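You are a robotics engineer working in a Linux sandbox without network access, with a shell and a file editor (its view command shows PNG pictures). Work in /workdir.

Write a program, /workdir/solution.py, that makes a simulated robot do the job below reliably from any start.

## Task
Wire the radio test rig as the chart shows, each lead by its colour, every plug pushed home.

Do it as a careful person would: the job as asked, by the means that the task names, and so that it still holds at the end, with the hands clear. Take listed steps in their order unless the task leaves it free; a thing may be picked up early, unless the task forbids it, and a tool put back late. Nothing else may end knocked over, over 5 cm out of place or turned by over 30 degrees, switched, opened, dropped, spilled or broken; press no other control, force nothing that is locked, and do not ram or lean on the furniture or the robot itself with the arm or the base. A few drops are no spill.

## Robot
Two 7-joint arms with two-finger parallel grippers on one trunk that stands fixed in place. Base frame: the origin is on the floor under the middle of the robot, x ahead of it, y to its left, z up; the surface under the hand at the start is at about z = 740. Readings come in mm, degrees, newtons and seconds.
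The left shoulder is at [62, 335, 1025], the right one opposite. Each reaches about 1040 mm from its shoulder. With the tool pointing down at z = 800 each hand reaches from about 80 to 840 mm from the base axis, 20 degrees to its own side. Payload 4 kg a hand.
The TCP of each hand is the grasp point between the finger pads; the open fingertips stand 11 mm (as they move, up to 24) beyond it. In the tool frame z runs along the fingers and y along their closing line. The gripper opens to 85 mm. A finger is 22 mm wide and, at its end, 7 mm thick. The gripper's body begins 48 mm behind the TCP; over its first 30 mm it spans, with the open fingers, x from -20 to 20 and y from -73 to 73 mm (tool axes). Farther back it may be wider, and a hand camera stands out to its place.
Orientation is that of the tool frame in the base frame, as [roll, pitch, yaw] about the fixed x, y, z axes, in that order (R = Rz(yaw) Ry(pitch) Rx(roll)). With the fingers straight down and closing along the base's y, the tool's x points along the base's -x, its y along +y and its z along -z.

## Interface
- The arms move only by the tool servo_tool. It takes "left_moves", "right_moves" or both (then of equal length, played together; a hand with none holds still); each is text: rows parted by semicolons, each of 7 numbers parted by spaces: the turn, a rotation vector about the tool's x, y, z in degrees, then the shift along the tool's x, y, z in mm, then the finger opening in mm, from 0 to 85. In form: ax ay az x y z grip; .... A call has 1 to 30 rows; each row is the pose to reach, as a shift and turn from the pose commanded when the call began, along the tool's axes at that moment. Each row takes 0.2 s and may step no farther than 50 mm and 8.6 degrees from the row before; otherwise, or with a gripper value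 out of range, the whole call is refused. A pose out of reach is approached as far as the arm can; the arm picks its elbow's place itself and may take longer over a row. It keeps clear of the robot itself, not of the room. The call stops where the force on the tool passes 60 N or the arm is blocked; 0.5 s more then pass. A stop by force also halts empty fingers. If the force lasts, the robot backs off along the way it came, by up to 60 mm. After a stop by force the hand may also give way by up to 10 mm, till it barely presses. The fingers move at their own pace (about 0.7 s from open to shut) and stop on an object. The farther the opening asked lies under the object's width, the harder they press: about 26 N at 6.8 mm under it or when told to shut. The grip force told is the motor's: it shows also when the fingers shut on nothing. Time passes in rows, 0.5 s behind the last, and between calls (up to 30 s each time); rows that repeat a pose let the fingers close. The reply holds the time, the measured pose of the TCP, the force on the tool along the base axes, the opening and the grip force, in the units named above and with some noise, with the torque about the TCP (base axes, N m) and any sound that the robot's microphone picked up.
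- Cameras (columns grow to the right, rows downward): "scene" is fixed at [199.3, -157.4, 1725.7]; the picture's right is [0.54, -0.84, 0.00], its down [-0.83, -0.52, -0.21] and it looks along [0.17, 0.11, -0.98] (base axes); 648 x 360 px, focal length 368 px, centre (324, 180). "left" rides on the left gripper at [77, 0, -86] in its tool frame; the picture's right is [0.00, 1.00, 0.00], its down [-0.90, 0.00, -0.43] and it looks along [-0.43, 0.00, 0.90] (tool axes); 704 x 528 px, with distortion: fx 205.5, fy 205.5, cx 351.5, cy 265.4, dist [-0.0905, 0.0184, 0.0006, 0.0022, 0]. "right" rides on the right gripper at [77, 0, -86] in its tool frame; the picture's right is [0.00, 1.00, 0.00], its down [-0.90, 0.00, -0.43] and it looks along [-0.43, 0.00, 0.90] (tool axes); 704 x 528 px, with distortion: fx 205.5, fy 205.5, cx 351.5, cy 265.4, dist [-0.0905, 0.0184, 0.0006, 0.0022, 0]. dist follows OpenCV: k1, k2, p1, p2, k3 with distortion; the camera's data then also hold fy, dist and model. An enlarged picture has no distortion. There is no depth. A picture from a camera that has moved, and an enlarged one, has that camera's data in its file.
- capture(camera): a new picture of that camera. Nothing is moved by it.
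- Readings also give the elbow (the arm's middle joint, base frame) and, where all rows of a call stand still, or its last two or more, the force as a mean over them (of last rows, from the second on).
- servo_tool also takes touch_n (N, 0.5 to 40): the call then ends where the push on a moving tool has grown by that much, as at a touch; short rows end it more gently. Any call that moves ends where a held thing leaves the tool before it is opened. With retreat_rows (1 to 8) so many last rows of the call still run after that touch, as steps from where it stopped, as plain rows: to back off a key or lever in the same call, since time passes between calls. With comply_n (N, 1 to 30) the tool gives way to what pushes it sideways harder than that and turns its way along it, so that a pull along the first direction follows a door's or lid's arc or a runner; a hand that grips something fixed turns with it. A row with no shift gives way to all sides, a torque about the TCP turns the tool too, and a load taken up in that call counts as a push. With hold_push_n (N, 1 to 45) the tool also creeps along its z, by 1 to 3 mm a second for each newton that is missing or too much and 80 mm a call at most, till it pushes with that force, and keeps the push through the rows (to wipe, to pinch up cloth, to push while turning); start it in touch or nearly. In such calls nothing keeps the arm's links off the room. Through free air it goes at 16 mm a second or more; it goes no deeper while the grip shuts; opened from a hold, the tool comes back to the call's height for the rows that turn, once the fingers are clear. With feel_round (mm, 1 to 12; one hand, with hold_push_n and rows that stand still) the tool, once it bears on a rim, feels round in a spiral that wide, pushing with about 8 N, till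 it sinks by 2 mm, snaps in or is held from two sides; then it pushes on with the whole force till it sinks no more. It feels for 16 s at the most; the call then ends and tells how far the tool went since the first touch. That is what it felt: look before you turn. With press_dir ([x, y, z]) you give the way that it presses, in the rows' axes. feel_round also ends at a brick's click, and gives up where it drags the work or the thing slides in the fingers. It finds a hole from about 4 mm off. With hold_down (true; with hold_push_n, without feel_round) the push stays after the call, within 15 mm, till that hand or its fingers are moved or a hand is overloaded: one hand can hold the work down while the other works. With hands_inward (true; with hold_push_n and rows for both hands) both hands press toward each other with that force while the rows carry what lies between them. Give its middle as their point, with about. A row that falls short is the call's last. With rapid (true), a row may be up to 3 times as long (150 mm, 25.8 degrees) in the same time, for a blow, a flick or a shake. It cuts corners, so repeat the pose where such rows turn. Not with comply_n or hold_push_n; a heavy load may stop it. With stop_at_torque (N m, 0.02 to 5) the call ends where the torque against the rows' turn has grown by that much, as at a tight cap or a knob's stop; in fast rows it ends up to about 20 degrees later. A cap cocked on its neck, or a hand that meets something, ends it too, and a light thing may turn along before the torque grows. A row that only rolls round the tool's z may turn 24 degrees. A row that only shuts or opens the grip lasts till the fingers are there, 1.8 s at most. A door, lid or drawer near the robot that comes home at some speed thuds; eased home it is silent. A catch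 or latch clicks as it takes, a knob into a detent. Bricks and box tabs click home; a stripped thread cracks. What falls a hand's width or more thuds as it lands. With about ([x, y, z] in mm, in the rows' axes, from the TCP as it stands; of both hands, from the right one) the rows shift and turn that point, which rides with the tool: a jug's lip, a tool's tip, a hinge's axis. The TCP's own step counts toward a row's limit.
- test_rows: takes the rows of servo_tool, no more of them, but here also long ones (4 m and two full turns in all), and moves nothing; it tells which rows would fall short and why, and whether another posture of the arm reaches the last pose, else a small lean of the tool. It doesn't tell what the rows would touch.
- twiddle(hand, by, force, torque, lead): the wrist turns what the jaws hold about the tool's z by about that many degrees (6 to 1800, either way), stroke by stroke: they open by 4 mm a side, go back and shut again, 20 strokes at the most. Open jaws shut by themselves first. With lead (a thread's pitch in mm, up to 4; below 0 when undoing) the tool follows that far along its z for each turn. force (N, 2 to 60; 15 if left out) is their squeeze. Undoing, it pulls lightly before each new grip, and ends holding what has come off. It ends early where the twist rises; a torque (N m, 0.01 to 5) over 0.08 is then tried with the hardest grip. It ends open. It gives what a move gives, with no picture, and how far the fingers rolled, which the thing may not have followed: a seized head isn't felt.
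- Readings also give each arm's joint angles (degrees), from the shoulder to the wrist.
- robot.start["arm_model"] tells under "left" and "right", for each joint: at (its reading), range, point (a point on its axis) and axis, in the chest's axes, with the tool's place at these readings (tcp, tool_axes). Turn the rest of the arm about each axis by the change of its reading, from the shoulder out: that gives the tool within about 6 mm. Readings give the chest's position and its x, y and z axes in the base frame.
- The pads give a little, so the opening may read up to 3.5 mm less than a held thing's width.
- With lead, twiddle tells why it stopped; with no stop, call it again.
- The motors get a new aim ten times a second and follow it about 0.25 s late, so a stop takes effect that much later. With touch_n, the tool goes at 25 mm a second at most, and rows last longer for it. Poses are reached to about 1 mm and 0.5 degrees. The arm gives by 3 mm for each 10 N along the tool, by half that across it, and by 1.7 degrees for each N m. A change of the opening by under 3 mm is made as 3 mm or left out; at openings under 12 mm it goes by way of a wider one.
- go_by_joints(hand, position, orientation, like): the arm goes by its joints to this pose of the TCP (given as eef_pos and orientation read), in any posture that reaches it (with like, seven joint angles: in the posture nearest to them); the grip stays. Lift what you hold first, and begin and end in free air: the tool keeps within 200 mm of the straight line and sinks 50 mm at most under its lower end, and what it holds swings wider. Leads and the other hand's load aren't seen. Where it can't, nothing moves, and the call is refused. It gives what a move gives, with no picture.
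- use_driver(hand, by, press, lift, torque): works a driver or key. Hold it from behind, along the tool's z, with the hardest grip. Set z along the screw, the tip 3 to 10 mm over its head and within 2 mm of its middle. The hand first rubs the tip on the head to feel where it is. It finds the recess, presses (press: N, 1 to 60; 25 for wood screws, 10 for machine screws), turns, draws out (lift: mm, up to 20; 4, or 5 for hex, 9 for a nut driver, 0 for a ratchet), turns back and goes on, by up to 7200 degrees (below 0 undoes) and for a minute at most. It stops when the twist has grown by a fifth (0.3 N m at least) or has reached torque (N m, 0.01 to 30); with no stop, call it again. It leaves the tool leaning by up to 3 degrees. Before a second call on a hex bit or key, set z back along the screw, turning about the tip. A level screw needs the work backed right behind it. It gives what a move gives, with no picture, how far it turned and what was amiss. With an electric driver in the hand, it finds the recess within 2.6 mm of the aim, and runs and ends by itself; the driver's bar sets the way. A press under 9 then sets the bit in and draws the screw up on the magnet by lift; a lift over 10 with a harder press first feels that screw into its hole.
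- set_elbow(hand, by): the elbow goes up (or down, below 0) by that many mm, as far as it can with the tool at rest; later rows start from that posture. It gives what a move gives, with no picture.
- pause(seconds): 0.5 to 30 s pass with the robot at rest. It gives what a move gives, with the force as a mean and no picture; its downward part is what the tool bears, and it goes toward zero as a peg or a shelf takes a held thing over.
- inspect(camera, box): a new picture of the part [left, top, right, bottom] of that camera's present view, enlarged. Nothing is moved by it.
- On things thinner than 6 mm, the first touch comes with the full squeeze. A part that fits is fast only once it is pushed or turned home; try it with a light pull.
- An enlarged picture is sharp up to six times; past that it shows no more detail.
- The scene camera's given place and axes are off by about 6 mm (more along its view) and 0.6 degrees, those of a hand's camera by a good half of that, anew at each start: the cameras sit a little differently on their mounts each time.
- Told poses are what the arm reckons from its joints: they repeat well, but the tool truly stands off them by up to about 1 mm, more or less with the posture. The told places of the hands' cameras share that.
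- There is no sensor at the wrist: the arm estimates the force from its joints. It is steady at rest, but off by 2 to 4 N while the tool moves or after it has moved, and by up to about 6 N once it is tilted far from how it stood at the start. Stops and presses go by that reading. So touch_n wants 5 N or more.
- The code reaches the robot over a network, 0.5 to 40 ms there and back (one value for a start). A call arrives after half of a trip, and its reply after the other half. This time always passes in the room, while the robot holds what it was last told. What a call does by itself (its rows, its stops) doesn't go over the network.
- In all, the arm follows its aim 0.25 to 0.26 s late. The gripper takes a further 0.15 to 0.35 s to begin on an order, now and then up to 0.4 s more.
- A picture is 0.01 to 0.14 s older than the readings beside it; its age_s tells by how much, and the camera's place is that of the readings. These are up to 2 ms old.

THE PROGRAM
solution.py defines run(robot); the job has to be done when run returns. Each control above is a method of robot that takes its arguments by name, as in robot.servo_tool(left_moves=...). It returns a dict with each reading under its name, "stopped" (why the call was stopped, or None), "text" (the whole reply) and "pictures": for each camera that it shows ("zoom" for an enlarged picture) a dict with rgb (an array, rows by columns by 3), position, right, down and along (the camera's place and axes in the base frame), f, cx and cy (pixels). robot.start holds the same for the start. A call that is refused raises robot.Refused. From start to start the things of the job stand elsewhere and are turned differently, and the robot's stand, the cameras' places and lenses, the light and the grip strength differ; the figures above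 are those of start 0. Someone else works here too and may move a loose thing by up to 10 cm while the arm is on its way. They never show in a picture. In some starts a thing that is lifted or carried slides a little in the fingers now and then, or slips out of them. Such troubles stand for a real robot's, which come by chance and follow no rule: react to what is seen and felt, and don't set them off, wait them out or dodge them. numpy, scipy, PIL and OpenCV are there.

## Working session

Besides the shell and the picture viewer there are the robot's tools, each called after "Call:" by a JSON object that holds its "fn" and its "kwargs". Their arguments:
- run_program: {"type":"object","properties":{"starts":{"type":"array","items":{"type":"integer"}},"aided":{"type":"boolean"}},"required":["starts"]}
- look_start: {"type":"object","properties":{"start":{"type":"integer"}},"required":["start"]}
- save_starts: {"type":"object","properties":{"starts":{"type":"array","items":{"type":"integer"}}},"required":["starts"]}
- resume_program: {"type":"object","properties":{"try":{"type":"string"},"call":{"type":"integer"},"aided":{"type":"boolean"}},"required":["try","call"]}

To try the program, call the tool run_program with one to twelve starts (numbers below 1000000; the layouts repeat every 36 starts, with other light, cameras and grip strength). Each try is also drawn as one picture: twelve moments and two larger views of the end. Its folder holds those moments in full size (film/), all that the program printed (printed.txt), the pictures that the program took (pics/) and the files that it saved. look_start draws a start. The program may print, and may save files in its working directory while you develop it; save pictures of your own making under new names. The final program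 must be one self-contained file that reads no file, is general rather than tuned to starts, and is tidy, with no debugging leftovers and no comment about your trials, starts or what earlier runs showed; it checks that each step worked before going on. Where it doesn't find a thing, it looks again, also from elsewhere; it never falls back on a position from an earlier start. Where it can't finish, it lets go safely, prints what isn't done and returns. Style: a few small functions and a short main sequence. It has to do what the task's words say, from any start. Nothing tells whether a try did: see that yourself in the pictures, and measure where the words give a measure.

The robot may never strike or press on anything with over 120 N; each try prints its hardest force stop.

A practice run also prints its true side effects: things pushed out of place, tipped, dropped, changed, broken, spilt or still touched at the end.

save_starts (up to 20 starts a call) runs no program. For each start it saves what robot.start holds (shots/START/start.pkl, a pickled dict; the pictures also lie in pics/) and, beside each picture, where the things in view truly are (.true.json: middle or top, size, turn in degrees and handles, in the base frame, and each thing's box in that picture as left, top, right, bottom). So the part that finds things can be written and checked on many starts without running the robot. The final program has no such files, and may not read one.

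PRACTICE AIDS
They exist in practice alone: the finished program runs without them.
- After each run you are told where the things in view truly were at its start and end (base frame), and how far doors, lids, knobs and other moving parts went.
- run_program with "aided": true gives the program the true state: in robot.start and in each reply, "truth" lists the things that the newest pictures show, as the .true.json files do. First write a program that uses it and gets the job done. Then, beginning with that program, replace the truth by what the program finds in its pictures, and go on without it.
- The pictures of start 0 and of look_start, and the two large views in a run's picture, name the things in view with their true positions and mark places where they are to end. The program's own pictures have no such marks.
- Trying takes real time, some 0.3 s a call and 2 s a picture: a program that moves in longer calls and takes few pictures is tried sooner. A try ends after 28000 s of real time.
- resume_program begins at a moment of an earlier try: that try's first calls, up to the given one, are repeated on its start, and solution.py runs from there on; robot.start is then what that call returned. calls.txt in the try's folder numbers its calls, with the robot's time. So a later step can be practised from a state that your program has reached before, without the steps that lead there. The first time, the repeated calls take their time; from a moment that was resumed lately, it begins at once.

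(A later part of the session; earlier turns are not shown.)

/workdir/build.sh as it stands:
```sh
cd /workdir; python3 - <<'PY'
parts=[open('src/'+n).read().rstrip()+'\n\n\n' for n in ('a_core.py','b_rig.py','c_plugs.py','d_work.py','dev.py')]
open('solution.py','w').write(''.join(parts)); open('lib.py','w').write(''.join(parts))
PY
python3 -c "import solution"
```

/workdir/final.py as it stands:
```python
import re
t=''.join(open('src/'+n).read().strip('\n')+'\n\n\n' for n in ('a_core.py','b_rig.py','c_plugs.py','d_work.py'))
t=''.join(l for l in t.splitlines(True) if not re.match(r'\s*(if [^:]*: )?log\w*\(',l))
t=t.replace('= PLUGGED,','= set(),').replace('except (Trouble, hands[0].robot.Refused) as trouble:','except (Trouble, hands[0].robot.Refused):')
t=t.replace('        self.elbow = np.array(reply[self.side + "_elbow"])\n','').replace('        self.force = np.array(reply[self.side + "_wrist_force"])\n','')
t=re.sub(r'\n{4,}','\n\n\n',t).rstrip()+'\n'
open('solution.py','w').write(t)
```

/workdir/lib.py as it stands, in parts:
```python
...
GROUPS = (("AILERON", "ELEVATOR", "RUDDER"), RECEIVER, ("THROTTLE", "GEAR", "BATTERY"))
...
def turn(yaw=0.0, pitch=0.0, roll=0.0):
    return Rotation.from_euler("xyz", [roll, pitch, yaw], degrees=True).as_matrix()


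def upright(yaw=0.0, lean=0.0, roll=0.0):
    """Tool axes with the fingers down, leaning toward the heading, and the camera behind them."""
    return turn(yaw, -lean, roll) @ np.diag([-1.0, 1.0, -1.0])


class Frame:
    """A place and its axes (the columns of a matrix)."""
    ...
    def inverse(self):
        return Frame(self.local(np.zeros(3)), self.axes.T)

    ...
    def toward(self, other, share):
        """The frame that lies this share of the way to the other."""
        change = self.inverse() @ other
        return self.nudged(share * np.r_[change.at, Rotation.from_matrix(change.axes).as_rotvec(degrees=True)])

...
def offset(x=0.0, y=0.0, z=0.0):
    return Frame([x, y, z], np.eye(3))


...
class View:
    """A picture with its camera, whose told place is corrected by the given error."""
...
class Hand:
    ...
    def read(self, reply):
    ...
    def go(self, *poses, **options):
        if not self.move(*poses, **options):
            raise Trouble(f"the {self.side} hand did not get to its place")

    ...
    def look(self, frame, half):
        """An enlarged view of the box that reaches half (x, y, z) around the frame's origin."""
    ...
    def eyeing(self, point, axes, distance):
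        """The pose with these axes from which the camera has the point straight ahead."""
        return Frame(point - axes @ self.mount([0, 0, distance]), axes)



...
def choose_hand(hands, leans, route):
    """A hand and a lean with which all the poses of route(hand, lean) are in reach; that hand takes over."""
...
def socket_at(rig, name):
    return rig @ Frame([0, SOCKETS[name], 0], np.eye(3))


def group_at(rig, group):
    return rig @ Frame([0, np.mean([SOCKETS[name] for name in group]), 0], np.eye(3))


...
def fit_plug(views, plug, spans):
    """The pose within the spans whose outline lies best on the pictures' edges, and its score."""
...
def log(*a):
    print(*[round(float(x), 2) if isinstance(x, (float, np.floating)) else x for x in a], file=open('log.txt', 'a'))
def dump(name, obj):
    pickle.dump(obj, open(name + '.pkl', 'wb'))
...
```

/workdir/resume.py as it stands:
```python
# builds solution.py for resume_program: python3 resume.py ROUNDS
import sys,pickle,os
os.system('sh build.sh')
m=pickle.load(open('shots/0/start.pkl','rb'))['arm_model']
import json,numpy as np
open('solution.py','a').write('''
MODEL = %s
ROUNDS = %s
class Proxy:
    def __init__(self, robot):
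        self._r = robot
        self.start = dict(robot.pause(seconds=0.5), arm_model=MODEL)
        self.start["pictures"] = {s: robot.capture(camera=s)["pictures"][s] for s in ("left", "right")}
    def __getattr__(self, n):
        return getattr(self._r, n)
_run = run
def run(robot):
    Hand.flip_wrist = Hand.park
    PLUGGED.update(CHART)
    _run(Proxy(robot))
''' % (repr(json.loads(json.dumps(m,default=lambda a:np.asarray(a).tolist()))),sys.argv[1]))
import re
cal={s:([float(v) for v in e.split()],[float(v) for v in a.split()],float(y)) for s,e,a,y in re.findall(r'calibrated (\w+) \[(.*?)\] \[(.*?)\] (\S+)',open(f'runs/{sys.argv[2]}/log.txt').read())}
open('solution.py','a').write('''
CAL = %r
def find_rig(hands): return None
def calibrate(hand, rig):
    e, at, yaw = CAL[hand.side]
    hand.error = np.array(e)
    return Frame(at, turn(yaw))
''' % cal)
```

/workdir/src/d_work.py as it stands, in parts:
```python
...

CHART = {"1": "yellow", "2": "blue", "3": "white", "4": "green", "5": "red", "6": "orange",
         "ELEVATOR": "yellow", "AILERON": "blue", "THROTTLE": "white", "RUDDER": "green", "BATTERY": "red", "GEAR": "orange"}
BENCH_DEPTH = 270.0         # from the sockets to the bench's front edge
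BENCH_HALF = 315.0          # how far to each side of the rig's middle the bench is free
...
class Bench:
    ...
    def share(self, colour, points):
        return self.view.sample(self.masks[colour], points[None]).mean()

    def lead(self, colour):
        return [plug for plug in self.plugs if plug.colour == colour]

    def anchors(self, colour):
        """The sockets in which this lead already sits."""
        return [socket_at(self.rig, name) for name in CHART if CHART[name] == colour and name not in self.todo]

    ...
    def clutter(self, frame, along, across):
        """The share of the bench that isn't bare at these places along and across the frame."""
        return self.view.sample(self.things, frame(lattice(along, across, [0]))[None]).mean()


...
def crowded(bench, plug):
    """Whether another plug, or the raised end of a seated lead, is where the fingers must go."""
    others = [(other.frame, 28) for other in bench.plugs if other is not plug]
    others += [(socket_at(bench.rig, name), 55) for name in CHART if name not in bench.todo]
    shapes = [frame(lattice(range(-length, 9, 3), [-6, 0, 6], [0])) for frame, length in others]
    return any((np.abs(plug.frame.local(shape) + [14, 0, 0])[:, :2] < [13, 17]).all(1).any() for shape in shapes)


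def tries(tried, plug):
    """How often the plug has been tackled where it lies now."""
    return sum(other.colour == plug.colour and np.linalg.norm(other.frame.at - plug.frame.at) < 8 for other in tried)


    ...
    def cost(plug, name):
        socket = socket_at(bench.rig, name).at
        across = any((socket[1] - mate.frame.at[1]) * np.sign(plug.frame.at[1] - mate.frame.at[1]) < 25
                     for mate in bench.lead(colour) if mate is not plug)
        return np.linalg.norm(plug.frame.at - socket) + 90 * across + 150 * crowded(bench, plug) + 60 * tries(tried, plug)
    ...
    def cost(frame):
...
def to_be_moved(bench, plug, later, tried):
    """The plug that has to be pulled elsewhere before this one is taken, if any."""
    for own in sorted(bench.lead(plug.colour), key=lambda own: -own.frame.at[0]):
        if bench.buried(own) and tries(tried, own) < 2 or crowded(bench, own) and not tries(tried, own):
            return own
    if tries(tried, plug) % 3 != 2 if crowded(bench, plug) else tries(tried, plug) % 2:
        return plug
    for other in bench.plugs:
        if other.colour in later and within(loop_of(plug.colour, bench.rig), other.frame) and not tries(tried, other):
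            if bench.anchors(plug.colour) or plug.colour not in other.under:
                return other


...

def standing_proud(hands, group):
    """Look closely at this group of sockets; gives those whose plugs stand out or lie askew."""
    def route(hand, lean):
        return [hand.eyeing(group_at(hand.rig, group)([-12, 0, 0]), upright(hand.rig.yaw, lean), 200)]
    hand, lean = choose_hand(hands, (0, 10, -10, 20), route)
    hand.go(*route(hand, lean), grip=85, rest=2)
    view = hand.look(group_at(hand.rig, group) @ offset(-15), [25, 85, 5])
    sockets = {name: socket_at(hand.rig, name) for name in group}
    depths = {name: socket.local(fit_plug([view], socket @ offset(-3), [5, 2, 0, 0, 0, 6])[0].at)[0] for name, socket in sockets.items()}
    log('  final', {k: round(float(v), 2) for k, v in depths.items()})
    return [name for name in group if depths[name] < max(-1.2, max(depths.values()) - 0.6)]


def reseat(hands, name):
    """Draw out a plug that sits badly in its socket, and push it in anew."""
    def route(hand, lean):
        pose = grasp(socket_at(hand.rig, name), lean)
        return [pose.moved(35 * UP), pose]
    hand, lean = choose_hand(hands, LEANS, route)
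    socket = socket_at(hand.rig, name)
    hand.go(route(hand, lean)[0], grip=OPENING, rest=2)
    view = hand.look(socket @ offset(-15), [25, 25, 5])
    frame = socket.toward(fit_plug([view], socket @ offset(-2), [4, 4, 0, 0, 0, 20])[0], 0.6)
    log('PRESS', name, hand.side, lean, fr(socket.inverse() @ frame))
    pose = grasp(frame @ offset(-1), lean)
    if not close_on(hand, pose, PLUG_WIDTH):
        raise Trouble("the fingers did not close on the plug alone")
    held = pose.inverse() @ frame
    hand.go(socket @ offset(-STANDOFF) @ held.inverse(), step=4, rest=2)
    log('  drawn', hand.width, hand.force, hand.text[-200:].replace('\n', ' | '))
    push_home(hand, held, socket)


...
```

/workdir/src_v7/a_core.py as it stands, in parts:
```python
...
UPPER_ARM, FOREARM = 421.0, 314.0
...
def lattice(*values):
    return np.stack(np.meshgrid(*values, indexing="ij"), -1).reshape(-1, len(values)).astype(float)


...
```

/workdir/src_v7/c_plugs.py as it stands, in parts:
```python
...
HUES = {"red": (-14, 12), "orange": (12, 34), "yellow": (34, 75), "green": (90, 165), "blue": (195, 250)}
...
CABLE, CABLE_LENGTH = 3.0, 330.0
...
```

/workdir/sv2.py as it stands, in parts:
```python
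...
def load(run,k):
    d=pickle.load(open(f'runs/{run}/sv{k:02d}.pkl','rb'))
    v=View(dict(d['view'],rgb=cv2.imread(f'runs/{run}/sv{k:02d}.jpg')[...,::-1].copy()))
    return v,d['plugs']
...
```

```bash
cd /workdir && sh build.sh && cat > tp.py <<'E'
import glob,re,json,sys,pickle
from lib import *
from PIL import Image
out=[]
dirs=sorted(glob.glob('runs/026_*')+glob.glob('runs/03[0-4]_*'))
for d in dirs[int(sys.argv[1])::2]:
    src=d if 'calibrated' in open(d+'/log.txt').read() else [x for x in sorted(glob.glob('runs/*_'+d.split('_')[1])) if 'calibrated' in open(x+'/log.txt').read()][-1]
    cal={s:(np.array([float(v) for v in e.split()]),Frame([float(v) for v in a.split()],turn(float(y)))) for s,e,a,y in re.findall(r'calibrated (\w+) \[(.*?)\] \[(.*?)\] (\S+)',open(src+'/log.txt').read())}
    for j in sorted(glob.glob(d+'/pics/*_zoom.json')):
        c=json.load(open(j)); p=np.array(c['position'])+200*np.array(c['along'])
        for g in GROUPS:
            if np.linalg.norm(group_at(cal['left'][1],g)([-12,0,0])-p)<4.5:
                c['rgb']=np.array(Image.open(j[:-4]+'png').convert('RGB')); best=None
                for s,(e,rig) in cal.items():
                    v=View(c,e); r=[]
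                    for n in g:
                        so=socket_at(rig,n)
                        row=[]
                        for st,sp in ((-3,[5,2,0,0,0,6]),(-2,[4,4,0,0,0,20])):
                            f,sc=fit_plug([v],so@offset(st),sp); l=so.inverse()@f
                            row+=[l.at[0],l.at[1],l.yaw,sc]
                        r.append((j,n,s,*row))
                    m=np.mean([x[6] for x in r])
                    if best is None or m>best[0]: best=(m,r)
                out+=best[1]
pickle.dump(out,open(f'tp{sys.argv[1]}.pkl','wb'))
E
(timeout 560 python3 tp.py 0 & timeout 560 python3 tp.py 1; wait); python3 - <<'E'
import pickle,numpy as np
r=pickle.load(open('tp0.pkl','rb'))+pickle.load(open('tp1.pkl','rb'))
a=np.array([x[3:] for x in r]); print(len(a)); np.set_printoptions(suppress=True,precision=2,linewidth=150)
print(np.percentile(a,[1,5,50,95,99],axis=0))
for x in r:
    if x[3]<-1 or x[3]>1.3 or x[7]<-1 or x[7]>1.3 or abs(x[5])>4 or abs(x[9])>4: print(x[0][5:-10],x[1],np.array(x[3:]))
E
```

```text
Traceback (most recent call last):
  File "/workdir/tp.py", line 7, in <module>
    src=d if 'calibrated' in open(d+'/log.txt').read() else [x for x in sorted(glob.glob('runs/*_'+d.split('_')[1])) if 'calibrated' in open(x+'/log.txt').read()][-1]
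                                                                                                                                        ~~~~^^^^^^^^^^^^^^
FileNotFoundError: [Errno 2] No such file or directory: 'runs/021_start21774/log.txt'
Traceback (most recent call last):
  File "<stdin>", line 2, in <module>
FileNotFoundError: [Errno 2] No such file or directory: 'tp1.pkl'
```

```bash
cd /workdir && sed -i "s#sorted(glob.glob('runs/\*_'+d.split('_')\[1\])) if 'calibrated' in open(x+'/log.txt').read()#sorted(glob.glob('runs/*_'+d.split('_')[1])) if glob.glob(x+'/log.txt') and 'calibrated' in open(x+'/log.txt').read()#" tp.py && timeout 560 python3 tp.py 1; cat > tq.py <<'E'
import pickle,numpy as np
r=pickle.load(open('tp0.pkl','rb'))+pickle.load(open('tp1.pkl','rb'))
a=np.array([x[3:] for x in r]); print(len(a)); np.set_printoptions(suppress=True,precision=2,linewidth=150)
print(np.percentile(a,[1,5,50,95,99],axis=0))
for x in r:
    if x[3]<-1 or x[3]>1.3 or x[7]<-1 or x[7]>1.3 or abs(x[5])>4 or abs(x[9])>4: print(x[0][5:-10],x[1],np.array(x[3:]))
E
python3 tq.py
```

```text
630
[[-3.9  -1.46 -5.08  0.5  -4.06 -1.23 -6.56  0.54]
 [-2.44 -0.54 -0.56  0.55 -2.53 -0.56 -0.61  0.55]
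 [ 0.41  0.07  0.01  0.6   0.41  0.08 -0.01  0.6 ]
 [ 0.89  0.66  0.81  0.65  0.88  0.66  0.81  0.65]
 [ 2.84  1.91  2.75  0.67  2.61  1.84  2.24  0.67]]
026_start32624/pics/502 THROTTLE [-2.68 -1.67  0.21  0.63 -2.64 -1.64  0.25  0.63]
026_start32624/pics/502 GEAR [-2.72 -2.02  0.35  0.65 -2.66 -2.04  0.29  0.65]
026_start32624/pics/502 BATTERY [-2.5  -2.32 -0.25  0.6  -2.49 -2.34 -0.36  0.6 ]
026_start32773/pics/517 6 [-0.73 -0.28  7.77  0.58 -0.71 -0.32  7.58  0.58]
026_start32773/pics/521 GEAR [-2.6   0.57 -6.51  0.64 -2.56  0.57 -6.35  0.64]
026_start32773/pics/543 GEAR [-2.46  0.51 -6.62  0.64 -2.65  0.52 -6.64  0.64]
026_start32773/pics/564 GEAR [-2.29 -0.55  2.26  0.61 -2.8  -0.56  2.18  0.6 ]
032_start36163/pics/417 THROTTLE [-4.21  0.06 -0.22  0.63 -4.56  0.07 -0.07  0.62]
032_start36163/pics/417 GEAR [-4.9   0.05  0.27  0.65 -4.92  0.02  0.16  0.65]
032_start36163/pics/417 BATTERY [-5.3  -0.28 -0.47  0.6  -5.31 -0.26 -0.5   0.6 ]
032_start36163/pics/441 THROTTLE [-4.17  0.04 -0.28  0.63 -4.4  -0.01 -0.41  0.63]
032_start36163/pics/441 GEAR [-4.81 -0.04  0.11  0.64 -4.75 -0.05  0.05  0.64]
032_start36163/pics/441 BATTERY [-5.28 -0.43 -0.83  0.6  -5.28 -0.45 -0.83  0.6 ]
032_start36237/pics/557 AILERON [ 3.78 -0.83  0.26  0.61  3.79 -0.81  0.21  0.61]
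032_start36237/pics/557 ELEVATOR [ 4.11 -1.39 -0.06  0.67  4.08 -1.43 -0.2   0.67]
032_start36237/pics/557 RUDDER [ 4.14 -2.2  -0.11  0.6   4.12 -2.25 -0.25  0.6 ]
032_start36319/pics/457 6 [-0.35 -0.09  4.89  0.58 -0.34 -0.09  4.9   0.58]
032_start36319/pics/461 GEAR [-0.4   0.48 -5.52  0.63 -0.49  0.33 -6.19  0.63]
032_start36319/pics/483 GEAR [-0.43  0.49 -5.36  0.63 -0.42  0.5  -5.32  0.63]
032_start36393/pics/514 ELEVATOR [-0.07 -0.31  4.62  0.68 -0.06 -0.31  4.63  0.68]
032_start36393/pics/517 1 [-0.62  0.1  -4.39  0.61 -0.59  0.13 -4.25  0.61]
032_start36393/pics/538 1 [-0.46 -0.01 -4.31  0.61 -0.42 -0.04 -4.42  0.61]
033_start39840/pics/606 AILERON [ 3.35  1.34 -0.06  0.61  3.36  1.36 -0.09  0.61]
033_start39840/pics/606 ELEVATOR [ 3.12  1.27 -0.44  0.68  3.09  1.37 -0.15  0.68]
033_start39840/pics/606 RUDDER [ 2.89  1.42 -0.42  0.62  2.91  1.37 -0.48  0.62]
033_start39840/pics/614 THROTTLE [-2.92 -1.16  0.38  0.63 -2.9  -1.23  0.24  0.63]
033_start39840/pics/614 GEAR [-2.76 -1.18  0.58  0.63 -2.79 -1.19  0.62  0.64]
033_start39840/pics/614 BATTERY [-2.38 -1.46 -0.08  0.6  -2.38 -1.45 -0.06  0.6 ]
034_start40024/pics/540 RUDDER [-1.83 -2.07  6.71  0.37 -2.12 -1.22 15.52  0.59]
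034_start40024/pics/543 4 [  3.39   1.95  -0.26   0.33  -3.2    1.25 -12.77   0.57]
034_start40024/pics/571 4 [ -2.59   1.61 -10.19   0.54  -2.83   0.79 -12.61   0.62]
026_start32437/pics/029 AILERON [  1.4    1.66   6.47   0.22  -6.     1.52 -11.68   0.23]
026_start32437/pics/029 ELEVATOR [-6.52 -1.56  2.71  0.19  1.86  0.56 -8.23  0.21]
026_start32437/pics/029 RUDDER [ 1.58  0.66 -3.64  0.2   1.62  0.89  2.26  0.2 ]
032_start36052/pics/407 AILERON [-2.52  2.32 -0.41  0.6  -2.58  2.37 -0.27  0.6 ]
032_start36052/pics/407 ELEVATOR [-2.82  1.89 -0.09  0.67 -2.8   1.9  -0.13  0.67]
032_start36052/pics/407 RUDDER [-3.12  1.23 -0.59  0.6  -3.13  1.25 -0.61  0.6 ]
032_start36052/pics/410 1 [-2.85  2.5  -0.34  0.59 -2.86  2.44 -0.5   0.59]
032_start36052/pics/410 2 [-2.87  2.23 -0.42  0.6  -2.85  2.21 -0.4   0.6 ]
032_start36052/pics/410 3 [-2.77  2.22  0.36  0.63 -2.8   2.27  0.47  0.63]
032_start36052/pics/410 4 [-3.    1.73 -0.33  0.62 -2.99  1.69 -0.43  0.62]
032_start36052/pics/410 5 [-3.19  1.6  -0.1   0.59 -3.2   1.59 -0.13  0.59]
032_start36052/pics/410 6 [-3.22  1.45  0.29  0.59 -3.23  1.43  0.26  0.59]
032_start36052/pics/413 THROTTLE [-2.72  2.32  0.14  0.6  -2.7   2.35  0.28  0.6 ]
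032_start36052/pics/413 GEAR [-2.9   1.92  0.42  0.62 -2.88  2.01  0.58  0.62]
032_start36052/pics/413 BATTERY [-2.91  1.22  0.01  0.59 -2.88  1.19 -0.02  0.59]
033_start39802/pics/463 AILERON [ 2.74 -0.23  0.2   0.58  2.64 -0.31  0.03  0.58]
033_start39802/pics/463 ELEVATOR [ 2.57 -0.48  0.14  0.64  2.56 -0.51  0.13  0.64]
033_start39802/pics/463 RUDDER [ 2.14 -0.59 -0.12  0.59  2.14 -0.58 -0.11  0.59]
033_start39802/pics/466 1 [ 2.26 -0.15 -0.02  0.57  2.28 -0.08  0.15  0.57]
033_start39802/pics/466 2 [ 2.14 -0.25 -0.81  0.58  2.15 -0.31 -0.97  0.58]
033_start39802/pics/466 3 [2.28 0.31 0.69 0.63 2.28 0.27 0.54 0.63]
033_start39802/pics/466 4 [ 2.05 -0.32  0.08  0.58  2.03 -0.29  0.07  0.58]
033_start39802/pics/466 5 [ 1.95 -0.34 -0.2   0.56  1.92 -0.34 -0.19  0.56]
033_start39802/pics/466 6 [ 1.91 -0.1   0.04  0.59  1.97 -0.19 -0.19  0.59]
033_start39957/pics/487 AILERON [-2.22  1.5  -0.33  0.6  -2.22  1.42 -0.57  0.6 ]
033_start39957/pics/487 ELEVATOR [-2.47  0.15 -0.17  0.66 -2.47  0.13 -0.27  0.66]
033_start39957/pics/487 RUDDER [-2.9  -0.19 -0.33  0.59 -2.89 -0.23 -0.39  0.59]
033_start40024/pics/521 4 [ -2.45   1.58  -9.27   0.44  -2.71   0.97 -13.14   0.61]
033_start40024/pics/538 RUDDER [-3.09 -1.44  7.54  0.51 -3.12 -0.89  9.55  0.57]
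033_start40024/pics/541 4 [ -2.76   1.75 -10.24   0.5   -3.01   1.12 -12.59   0.57]
033_start40024/pics/561 RUDDER [-2.43  0.27  0.56  0.63 -2.41  0.31  0.56  0.63]
```

```bash
cd /workdir && python3 - <<'E'
p='src/d_work.py'; t=open(p).read()
a=t.index('def standing_proud(hands, group):'); b=t.index('def reseat(hands, name):')
t=t[:a]+'''def seat_of(view, socket):
    """The pose, in the socket's frame, of the plug that sits in it."""
    return socket.inverse() @ fit_plug([view], socket @ offset(-2), [4, 4, 0, 0, 0, 20])[0]


def standing_proud(hands, group):
    """Look closely at this group of sockets; gives those whose plugs stand out or lie askew."""
    def route(hand, lean):
        return [hand.eyeing(group_at(hand.rig, group)([-12, 0, 0]), upright(hand.rig.yaw, lean), 200)]
    hand, lean = choose_hand(hands, (0, 10, -10, 20), route)
    hand.go(*route(hand, lean), grip=85, rest=2)
    view = hand.look(group_at(hand.rig, group) @ offset(-15), [25, 85, 5])
    seats = {name: seat_of(view, socket_at(hand.rig, name)) for name in group}
    limit = max(-1.2, np.median([seat.at[0] for seat in seats.values()]) - 0.6)
    log('  final', {k: (round(float(v.at[0]), 2), round(v.yaw)) for k, v in seats.items()})
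    return [name for name, seat in seats.items() if seat.at[0] < limit or abs(seat.yaw) > 4]


'''+t[b:]
t=t.replace('''    view = hand.look(socket @ offset(-15), [25, 25, 5])
    frame = socket.toward(fit_plug([view], socket @ offset(-2), [4, 4, 0, 0, 0, 20])[0], 0.6)
''','''    frame = socket.toward(socket @ seat_of(hand.look(socket @ offset(-15), [25, 25, 5]), socket), 0.6)
''')
t=t.replace("""    log('  drawn', hand.width, hand.force, hand.text[-200:].replace('\\n', ' | '))\n""","")
open(p,'w').write(t)
E
python3 resume.py 8 033_start40024 && grep -n "drawn" src/d_work.py
```

```text
(no output)
```

Call:
{"fn": "resume_program", "kwargs": {"try": "033_start40024", "call": 477}}

```text
start 40024: the program ran to its end; ended at 733 s after 79 calls; force stops 0; side effects: none; picture: runs/035_start40024/film.png
truly, at the start (base frame, mm): yellow lead middle [301.0, -171.0, 742.0]; yellow plug middle [400.0, -157.0, 744.0], turned -94.0 degrees; yellow plug middle [397.0, -199.0, 744.0], turned -94.0 degrees; blue lead middle [309.0, 99.0, 742.0]; blue plug middle [408.0, 112.0, 744.0], turned -95.0 degrees; blue plug middle [405.0, 70.0, 744.0], turned -95.0 degrees; white lead middle [337.0, -410.0, 742.0]; white plug middle [433.0, -384.0, 744.0], turned -87.0 degrees; white plug middle [436.0, -425.0, 744.0], turned -87.0 degrees; green lead middle [275.0, -111.0, 743.0]; green plug middle [371.0, -81.0, 744.0], turned -85.0 degrees; green plug middle [374.0, -123.0, 744.0], turned -84.0 degrees; red lead middle [331.0, -86.0, 742.0]; red plug middle [426.0, -53.0, 744.0], turned -83.0 degrees; red plug middle [431.0, -95.0, 744.0], turned -83.0 degrees; orange lead middle [321.0, -283.0, 742.0]
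truly, at the end (base frame, mm): yellow lead middle [373.0, -28.0, 757.0]; yellow plug middle [458.0, -82.0, 767.0], turned -90.0 degrees; yellow plug middle [458.0, 25.0, 767.0], turned -90.0 degrees; blue lead middle [387.0, -14.0, 756.0]; blue plug middle [458.0, -109.0, 767.0], turned -92.0 degrees; blue plug middle [458.0, 80.0, 767.0], turned -88.0 degrees; white lead middle [376.0, -203.0, 755.0]; white plug middle [458.0, -270.0, 767.0], turned -90.0 degrees; white plug middle [458.0, -136.0, 767.0], turned -89.0 degrees; green lead middle [366.0, -95.0, 752.0]; green plug middle [458.0, -30.0, 767.0], turned -90.0 degrees; green plug middle [458.0, -163.0, 767.0], turned -90.0 degrees; red lead middle [386.0, -285.0, 760.0]; red plug middle [458.0, -380.0, 767.0], turned -90.0 degrees; red plug middle [458.0, -190.0, 767.0], turned -90.0 degrees; orange lead middle [364.0, -270.0, 752.0]
All twelve plugs are home.
```

```bash
cd /workdir && grep -v seen runs/035_start40024/log.txt | cut -c1-150 | head -12; python3 final.py && wc solution.py && awk 'length>125{print FILENAME": "FNR": "length": "$0}' solution.py; python3 -m pyflakes solution.py 2>&1 | head; grep -n -i -E "log|debug|trial|start [0-9]|pickle|open\(" solution.py
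```

```text
survey 1
  final {'AILERON': (0.17, 1), 'ELEVATOR': (0.18, 0), 'RUDDER': (-2.31, 15)}
  final {'1': (0.46, 0), '2': (0.28, -2), '3': (0.65, 1), '4': (-3.08, -13), '5': (0.35, 0), '6': (0.38, 0)}
  final {'THROTTLE': (0.37, 0), 'GEAR': (0.26, 0), 'BATTERY': (0.52, 0)}
PRESS RUDDER right 8 [-1.3 -0.6  0. ] [0.  0.  9.2]
  grip 12.1 [ 2.  -4.2  0.2] [ 0.48 -1.17 -0.61]
   mv right 678.4 [423. -30. 787.] short 1 F [ 0. -0. -1.] w 12.1  ['heard: pop'] [ 82.  55.  64. 109. 118. -51.  11.]
  held 0.5 [-1.3  1.5  0.3] [-0.  -1.8  0. ] w 12.1
  socket 0.93 [0.   0.3  0.38] [ 0.5 -0.2 -1.1]
  push False True [0.67 1.02 0.36] [ 1.8 -1.4 -0.7]
survey 2
  final {'AILERON': (0.13, 1), 'ELEVATOR': (0.38, 0), 'RUDDER': (0.12, 0)}
 1017  6307 51048 solution.py
solution.py: 153: 126:         forearm_dip = np.arccos((span ** 2 + FOREARM ** 2 - UPPER_ARM ** 2) / (2 * span * FOREARM)) - np.arcsin(arm[2] / span)
solution.py: 382: 128:     masks = {name: ((hue - low) % 360 < high - low) & (saturation > 0.2) & (value > 0.35) for name, (low, high) in HUES.items()}
solution.py: 502: 126:     points = np.r_[plug(lattice(range(-30, 0), [-3, 0, 3], [3])), np.linspace(cable[:-1], cable[1:], 5, False).reshape(-1, 3)]
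solution.py: 662: 137:     return min(((plug, name) for plug in bench.lead(colour) for name in bench.todo if CHART[name] == colour), key=lambda job: cost(*job))
solution.py: 679: 132:     return min((Frame(plug.frame.at + shift, heading) for shift in lattice(range(-200, 81, 10), range(-80, 81, 10), [0])), key=cost)
solution.py: 724: 131:             yield k, frame, bench.clutter(frame, range(-12, 13), np.r_[-16:-3, 4:17]) - bench.share(colour, cable[k - 2:k + 3]) / 2
solution.py: 760: 130:             slack = [CABLE_LENGTH - 5 * k - np.linalg.norm(end.at - anchor([-30, 0, 0])) for anchor in bench.anchors(plug.colour)]
python3.13: No module named pyflakes
440:    light = cv2.GaussianBlur(np.log(view.rgb[top:bottom, left:right] + np.float32(12)), (0, 0), sigma)
```

```bash
cd /workdir && python3 - <<'E'
def sub(p,pairs):
    t=open(p).read()
    for a,b in pairs:
        assert t.count(a)==1,(p,a); t=t.replace(a,b)
    open(p,'w').write(t)
sub('src/a_core.py',[('''        forearm_dip = np.arccos((span ** 2 + FOREARM ** 2 - UPPER_ARM ** 2) / (2 * span * FOREARM)) - np.arcsin(arm[2] / span)
''','''        at_wrist = np.arccos((span ** 2 + FOREARM ** 2 - UPPER_ARM ** 2) / (2 * span * FOREARM))
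        forearm_dip = at_wrist - np.arcsin(arm[2] / span)
''')])
sub('src/c_plugs.py',[('''    masks = {name: ((hue - low) % 360 < high - low) & (saturation > 0.2) & (value > 0.35) for name, (low, high) in HUES.items()}
''','''    vivid = (saturation > 0.2) & (value > 0.35)
    masks = {name: vivid & ((hue - low) % 360 < high - low) for name, (low, high) in HUES.items()}
'''),('''    points = np.r_[plug(lattice(range(-30, 0), [-3, 0, 3], [3])), np.linspace(cable[:-1], cable[1:], 5, False).reshape(-1, 3)]
''','''    points = np.r_[plug(lattice(range(-30, 0), [-3, 0, 3], [3])),
                   np.linspace(cable[:-1], cable[1:], 5, False).reshape(-1, 3)]
''')])
sub('src/d_work.py',[('''    return min(((plug, name) for plug in bench.lead(colour) for name in bench.todo if CHART[name] == colour), key=lambda job: cost(*job))
''','''    jobs = [(plug, name) for plug in bench.lead(colour) for name in bench.todo if CHART[name] == colour]
    return min(jobs, key=lambda job: cost(*job))
'''),('''    return min((Frame(plug.frame.at + shift, heading) for shift in lattice(range(-200, 81, 10), range(-80, 81, 10), [0])), key=cost)
''','''    shifts = lattice(range(-200, 81, 10), range(-80, 81, 10), [0])
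    return min((Frame(plug.frame.at + shift, heading) for shift in shifts), key=cost)
'''),('''            yield k, frame, bench.clutter(frame, range(-12, 13), np.r_[-16:-3, 4:17]) - bench.share(colour, cable[k - 2:k + 3]) / 2
''','''            clutter = bench.clutter(frame, range(-12, 13), np.r_[-16:-3, 4:17])
            yield k, frame, clutter - bench.share(colour, cable[k - 2:k + 3]) / 2
'''),('''            slack = [CABLE_LENGTH - 5 * k - np.linalg.norm(end.at - anchor([-30, 0, 0])) for anchor in bench.anchors(plug.colour)]
''','''            slack = [CABLE_LENGTH - 5 * k - np.linalg.norm(end.at - anchor([-30, 0, 0]))
                     for anchor in bench.anchors(plug.colour)]
'''),('''CHART = {"1": "yellow", "2": "blue", "3": "white", "4": "green", "5": "red", "6": "orange",
         "ELEVATOR": "yellow", "AILERON": "blue", "THROTTLE": "white", "RUDDER": "green", "BATTERY": "red", "GEAR": "orange"}
''','''# The wiring chart: the colour of the lead that belongs in each socket.
CHART = {"1": "yellow", "ELEVATOR": "yellow", "2": "blue", "AILERON": "blue", "3": "white", "THROTTLE": "white",
         "4": "green", "RUDDER": "green", "5": "red", "BATTERY": "red", "6": "orange", "GEAR": "orange"}
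'''),('''    if tries(tried, plug) % 3 != 2 if crowded(bench, plug) else tries(tried, plug) % 2:
        return plug
''','''    count = tries(tried, plug)
    pull_is_due = count % 3 != 2 if crowded(bench, plug) else count % 2 == 1        # pulling and taking go by turns
    if pull_is_due:
        return plug
''')])
E
python3 final.py && python3 -c "import solution" && cp solution.py tidy_v8.py && awk 'length>122{print FNR": "length}' solution.py | tr '\n' ' '; python3 - <<'E'
# start numbers: layouts 0,3,6,...,33 then shifted sets
for k,base in enumerate((43200,46800,50400)):
    print([base+36*i+(3*i+(k+1))%36 for i in range(12)], [(3*i+k+1)%36 for i in range(12)])
E
```

```text
600: 124 777: 123 790: 123 867: 123 [43201, 43240, 43279, 43318, 43357, 43396, 43435, 43474, 43513, 43552, 43591, 43630] [1, 4, 7, 10, 13, 16, 19, 22, 25, 28, 31, 34]
[46802, 46841, 46880, 46919, 46958, 46997, 47036, 47075, 47114, 47153, 47192, 47231] [2, 5, 8, 11, 14, 17, 20, 23, 26, 29, 32, 35]
[50403, 50442, 50481, 50520, 50559, 50598, 50637, 50676, 50715, 50754, 50793, 50796] [3, 6, 9, 12, 15, 18, 21, 24, 27, 30, 33, 0]
```

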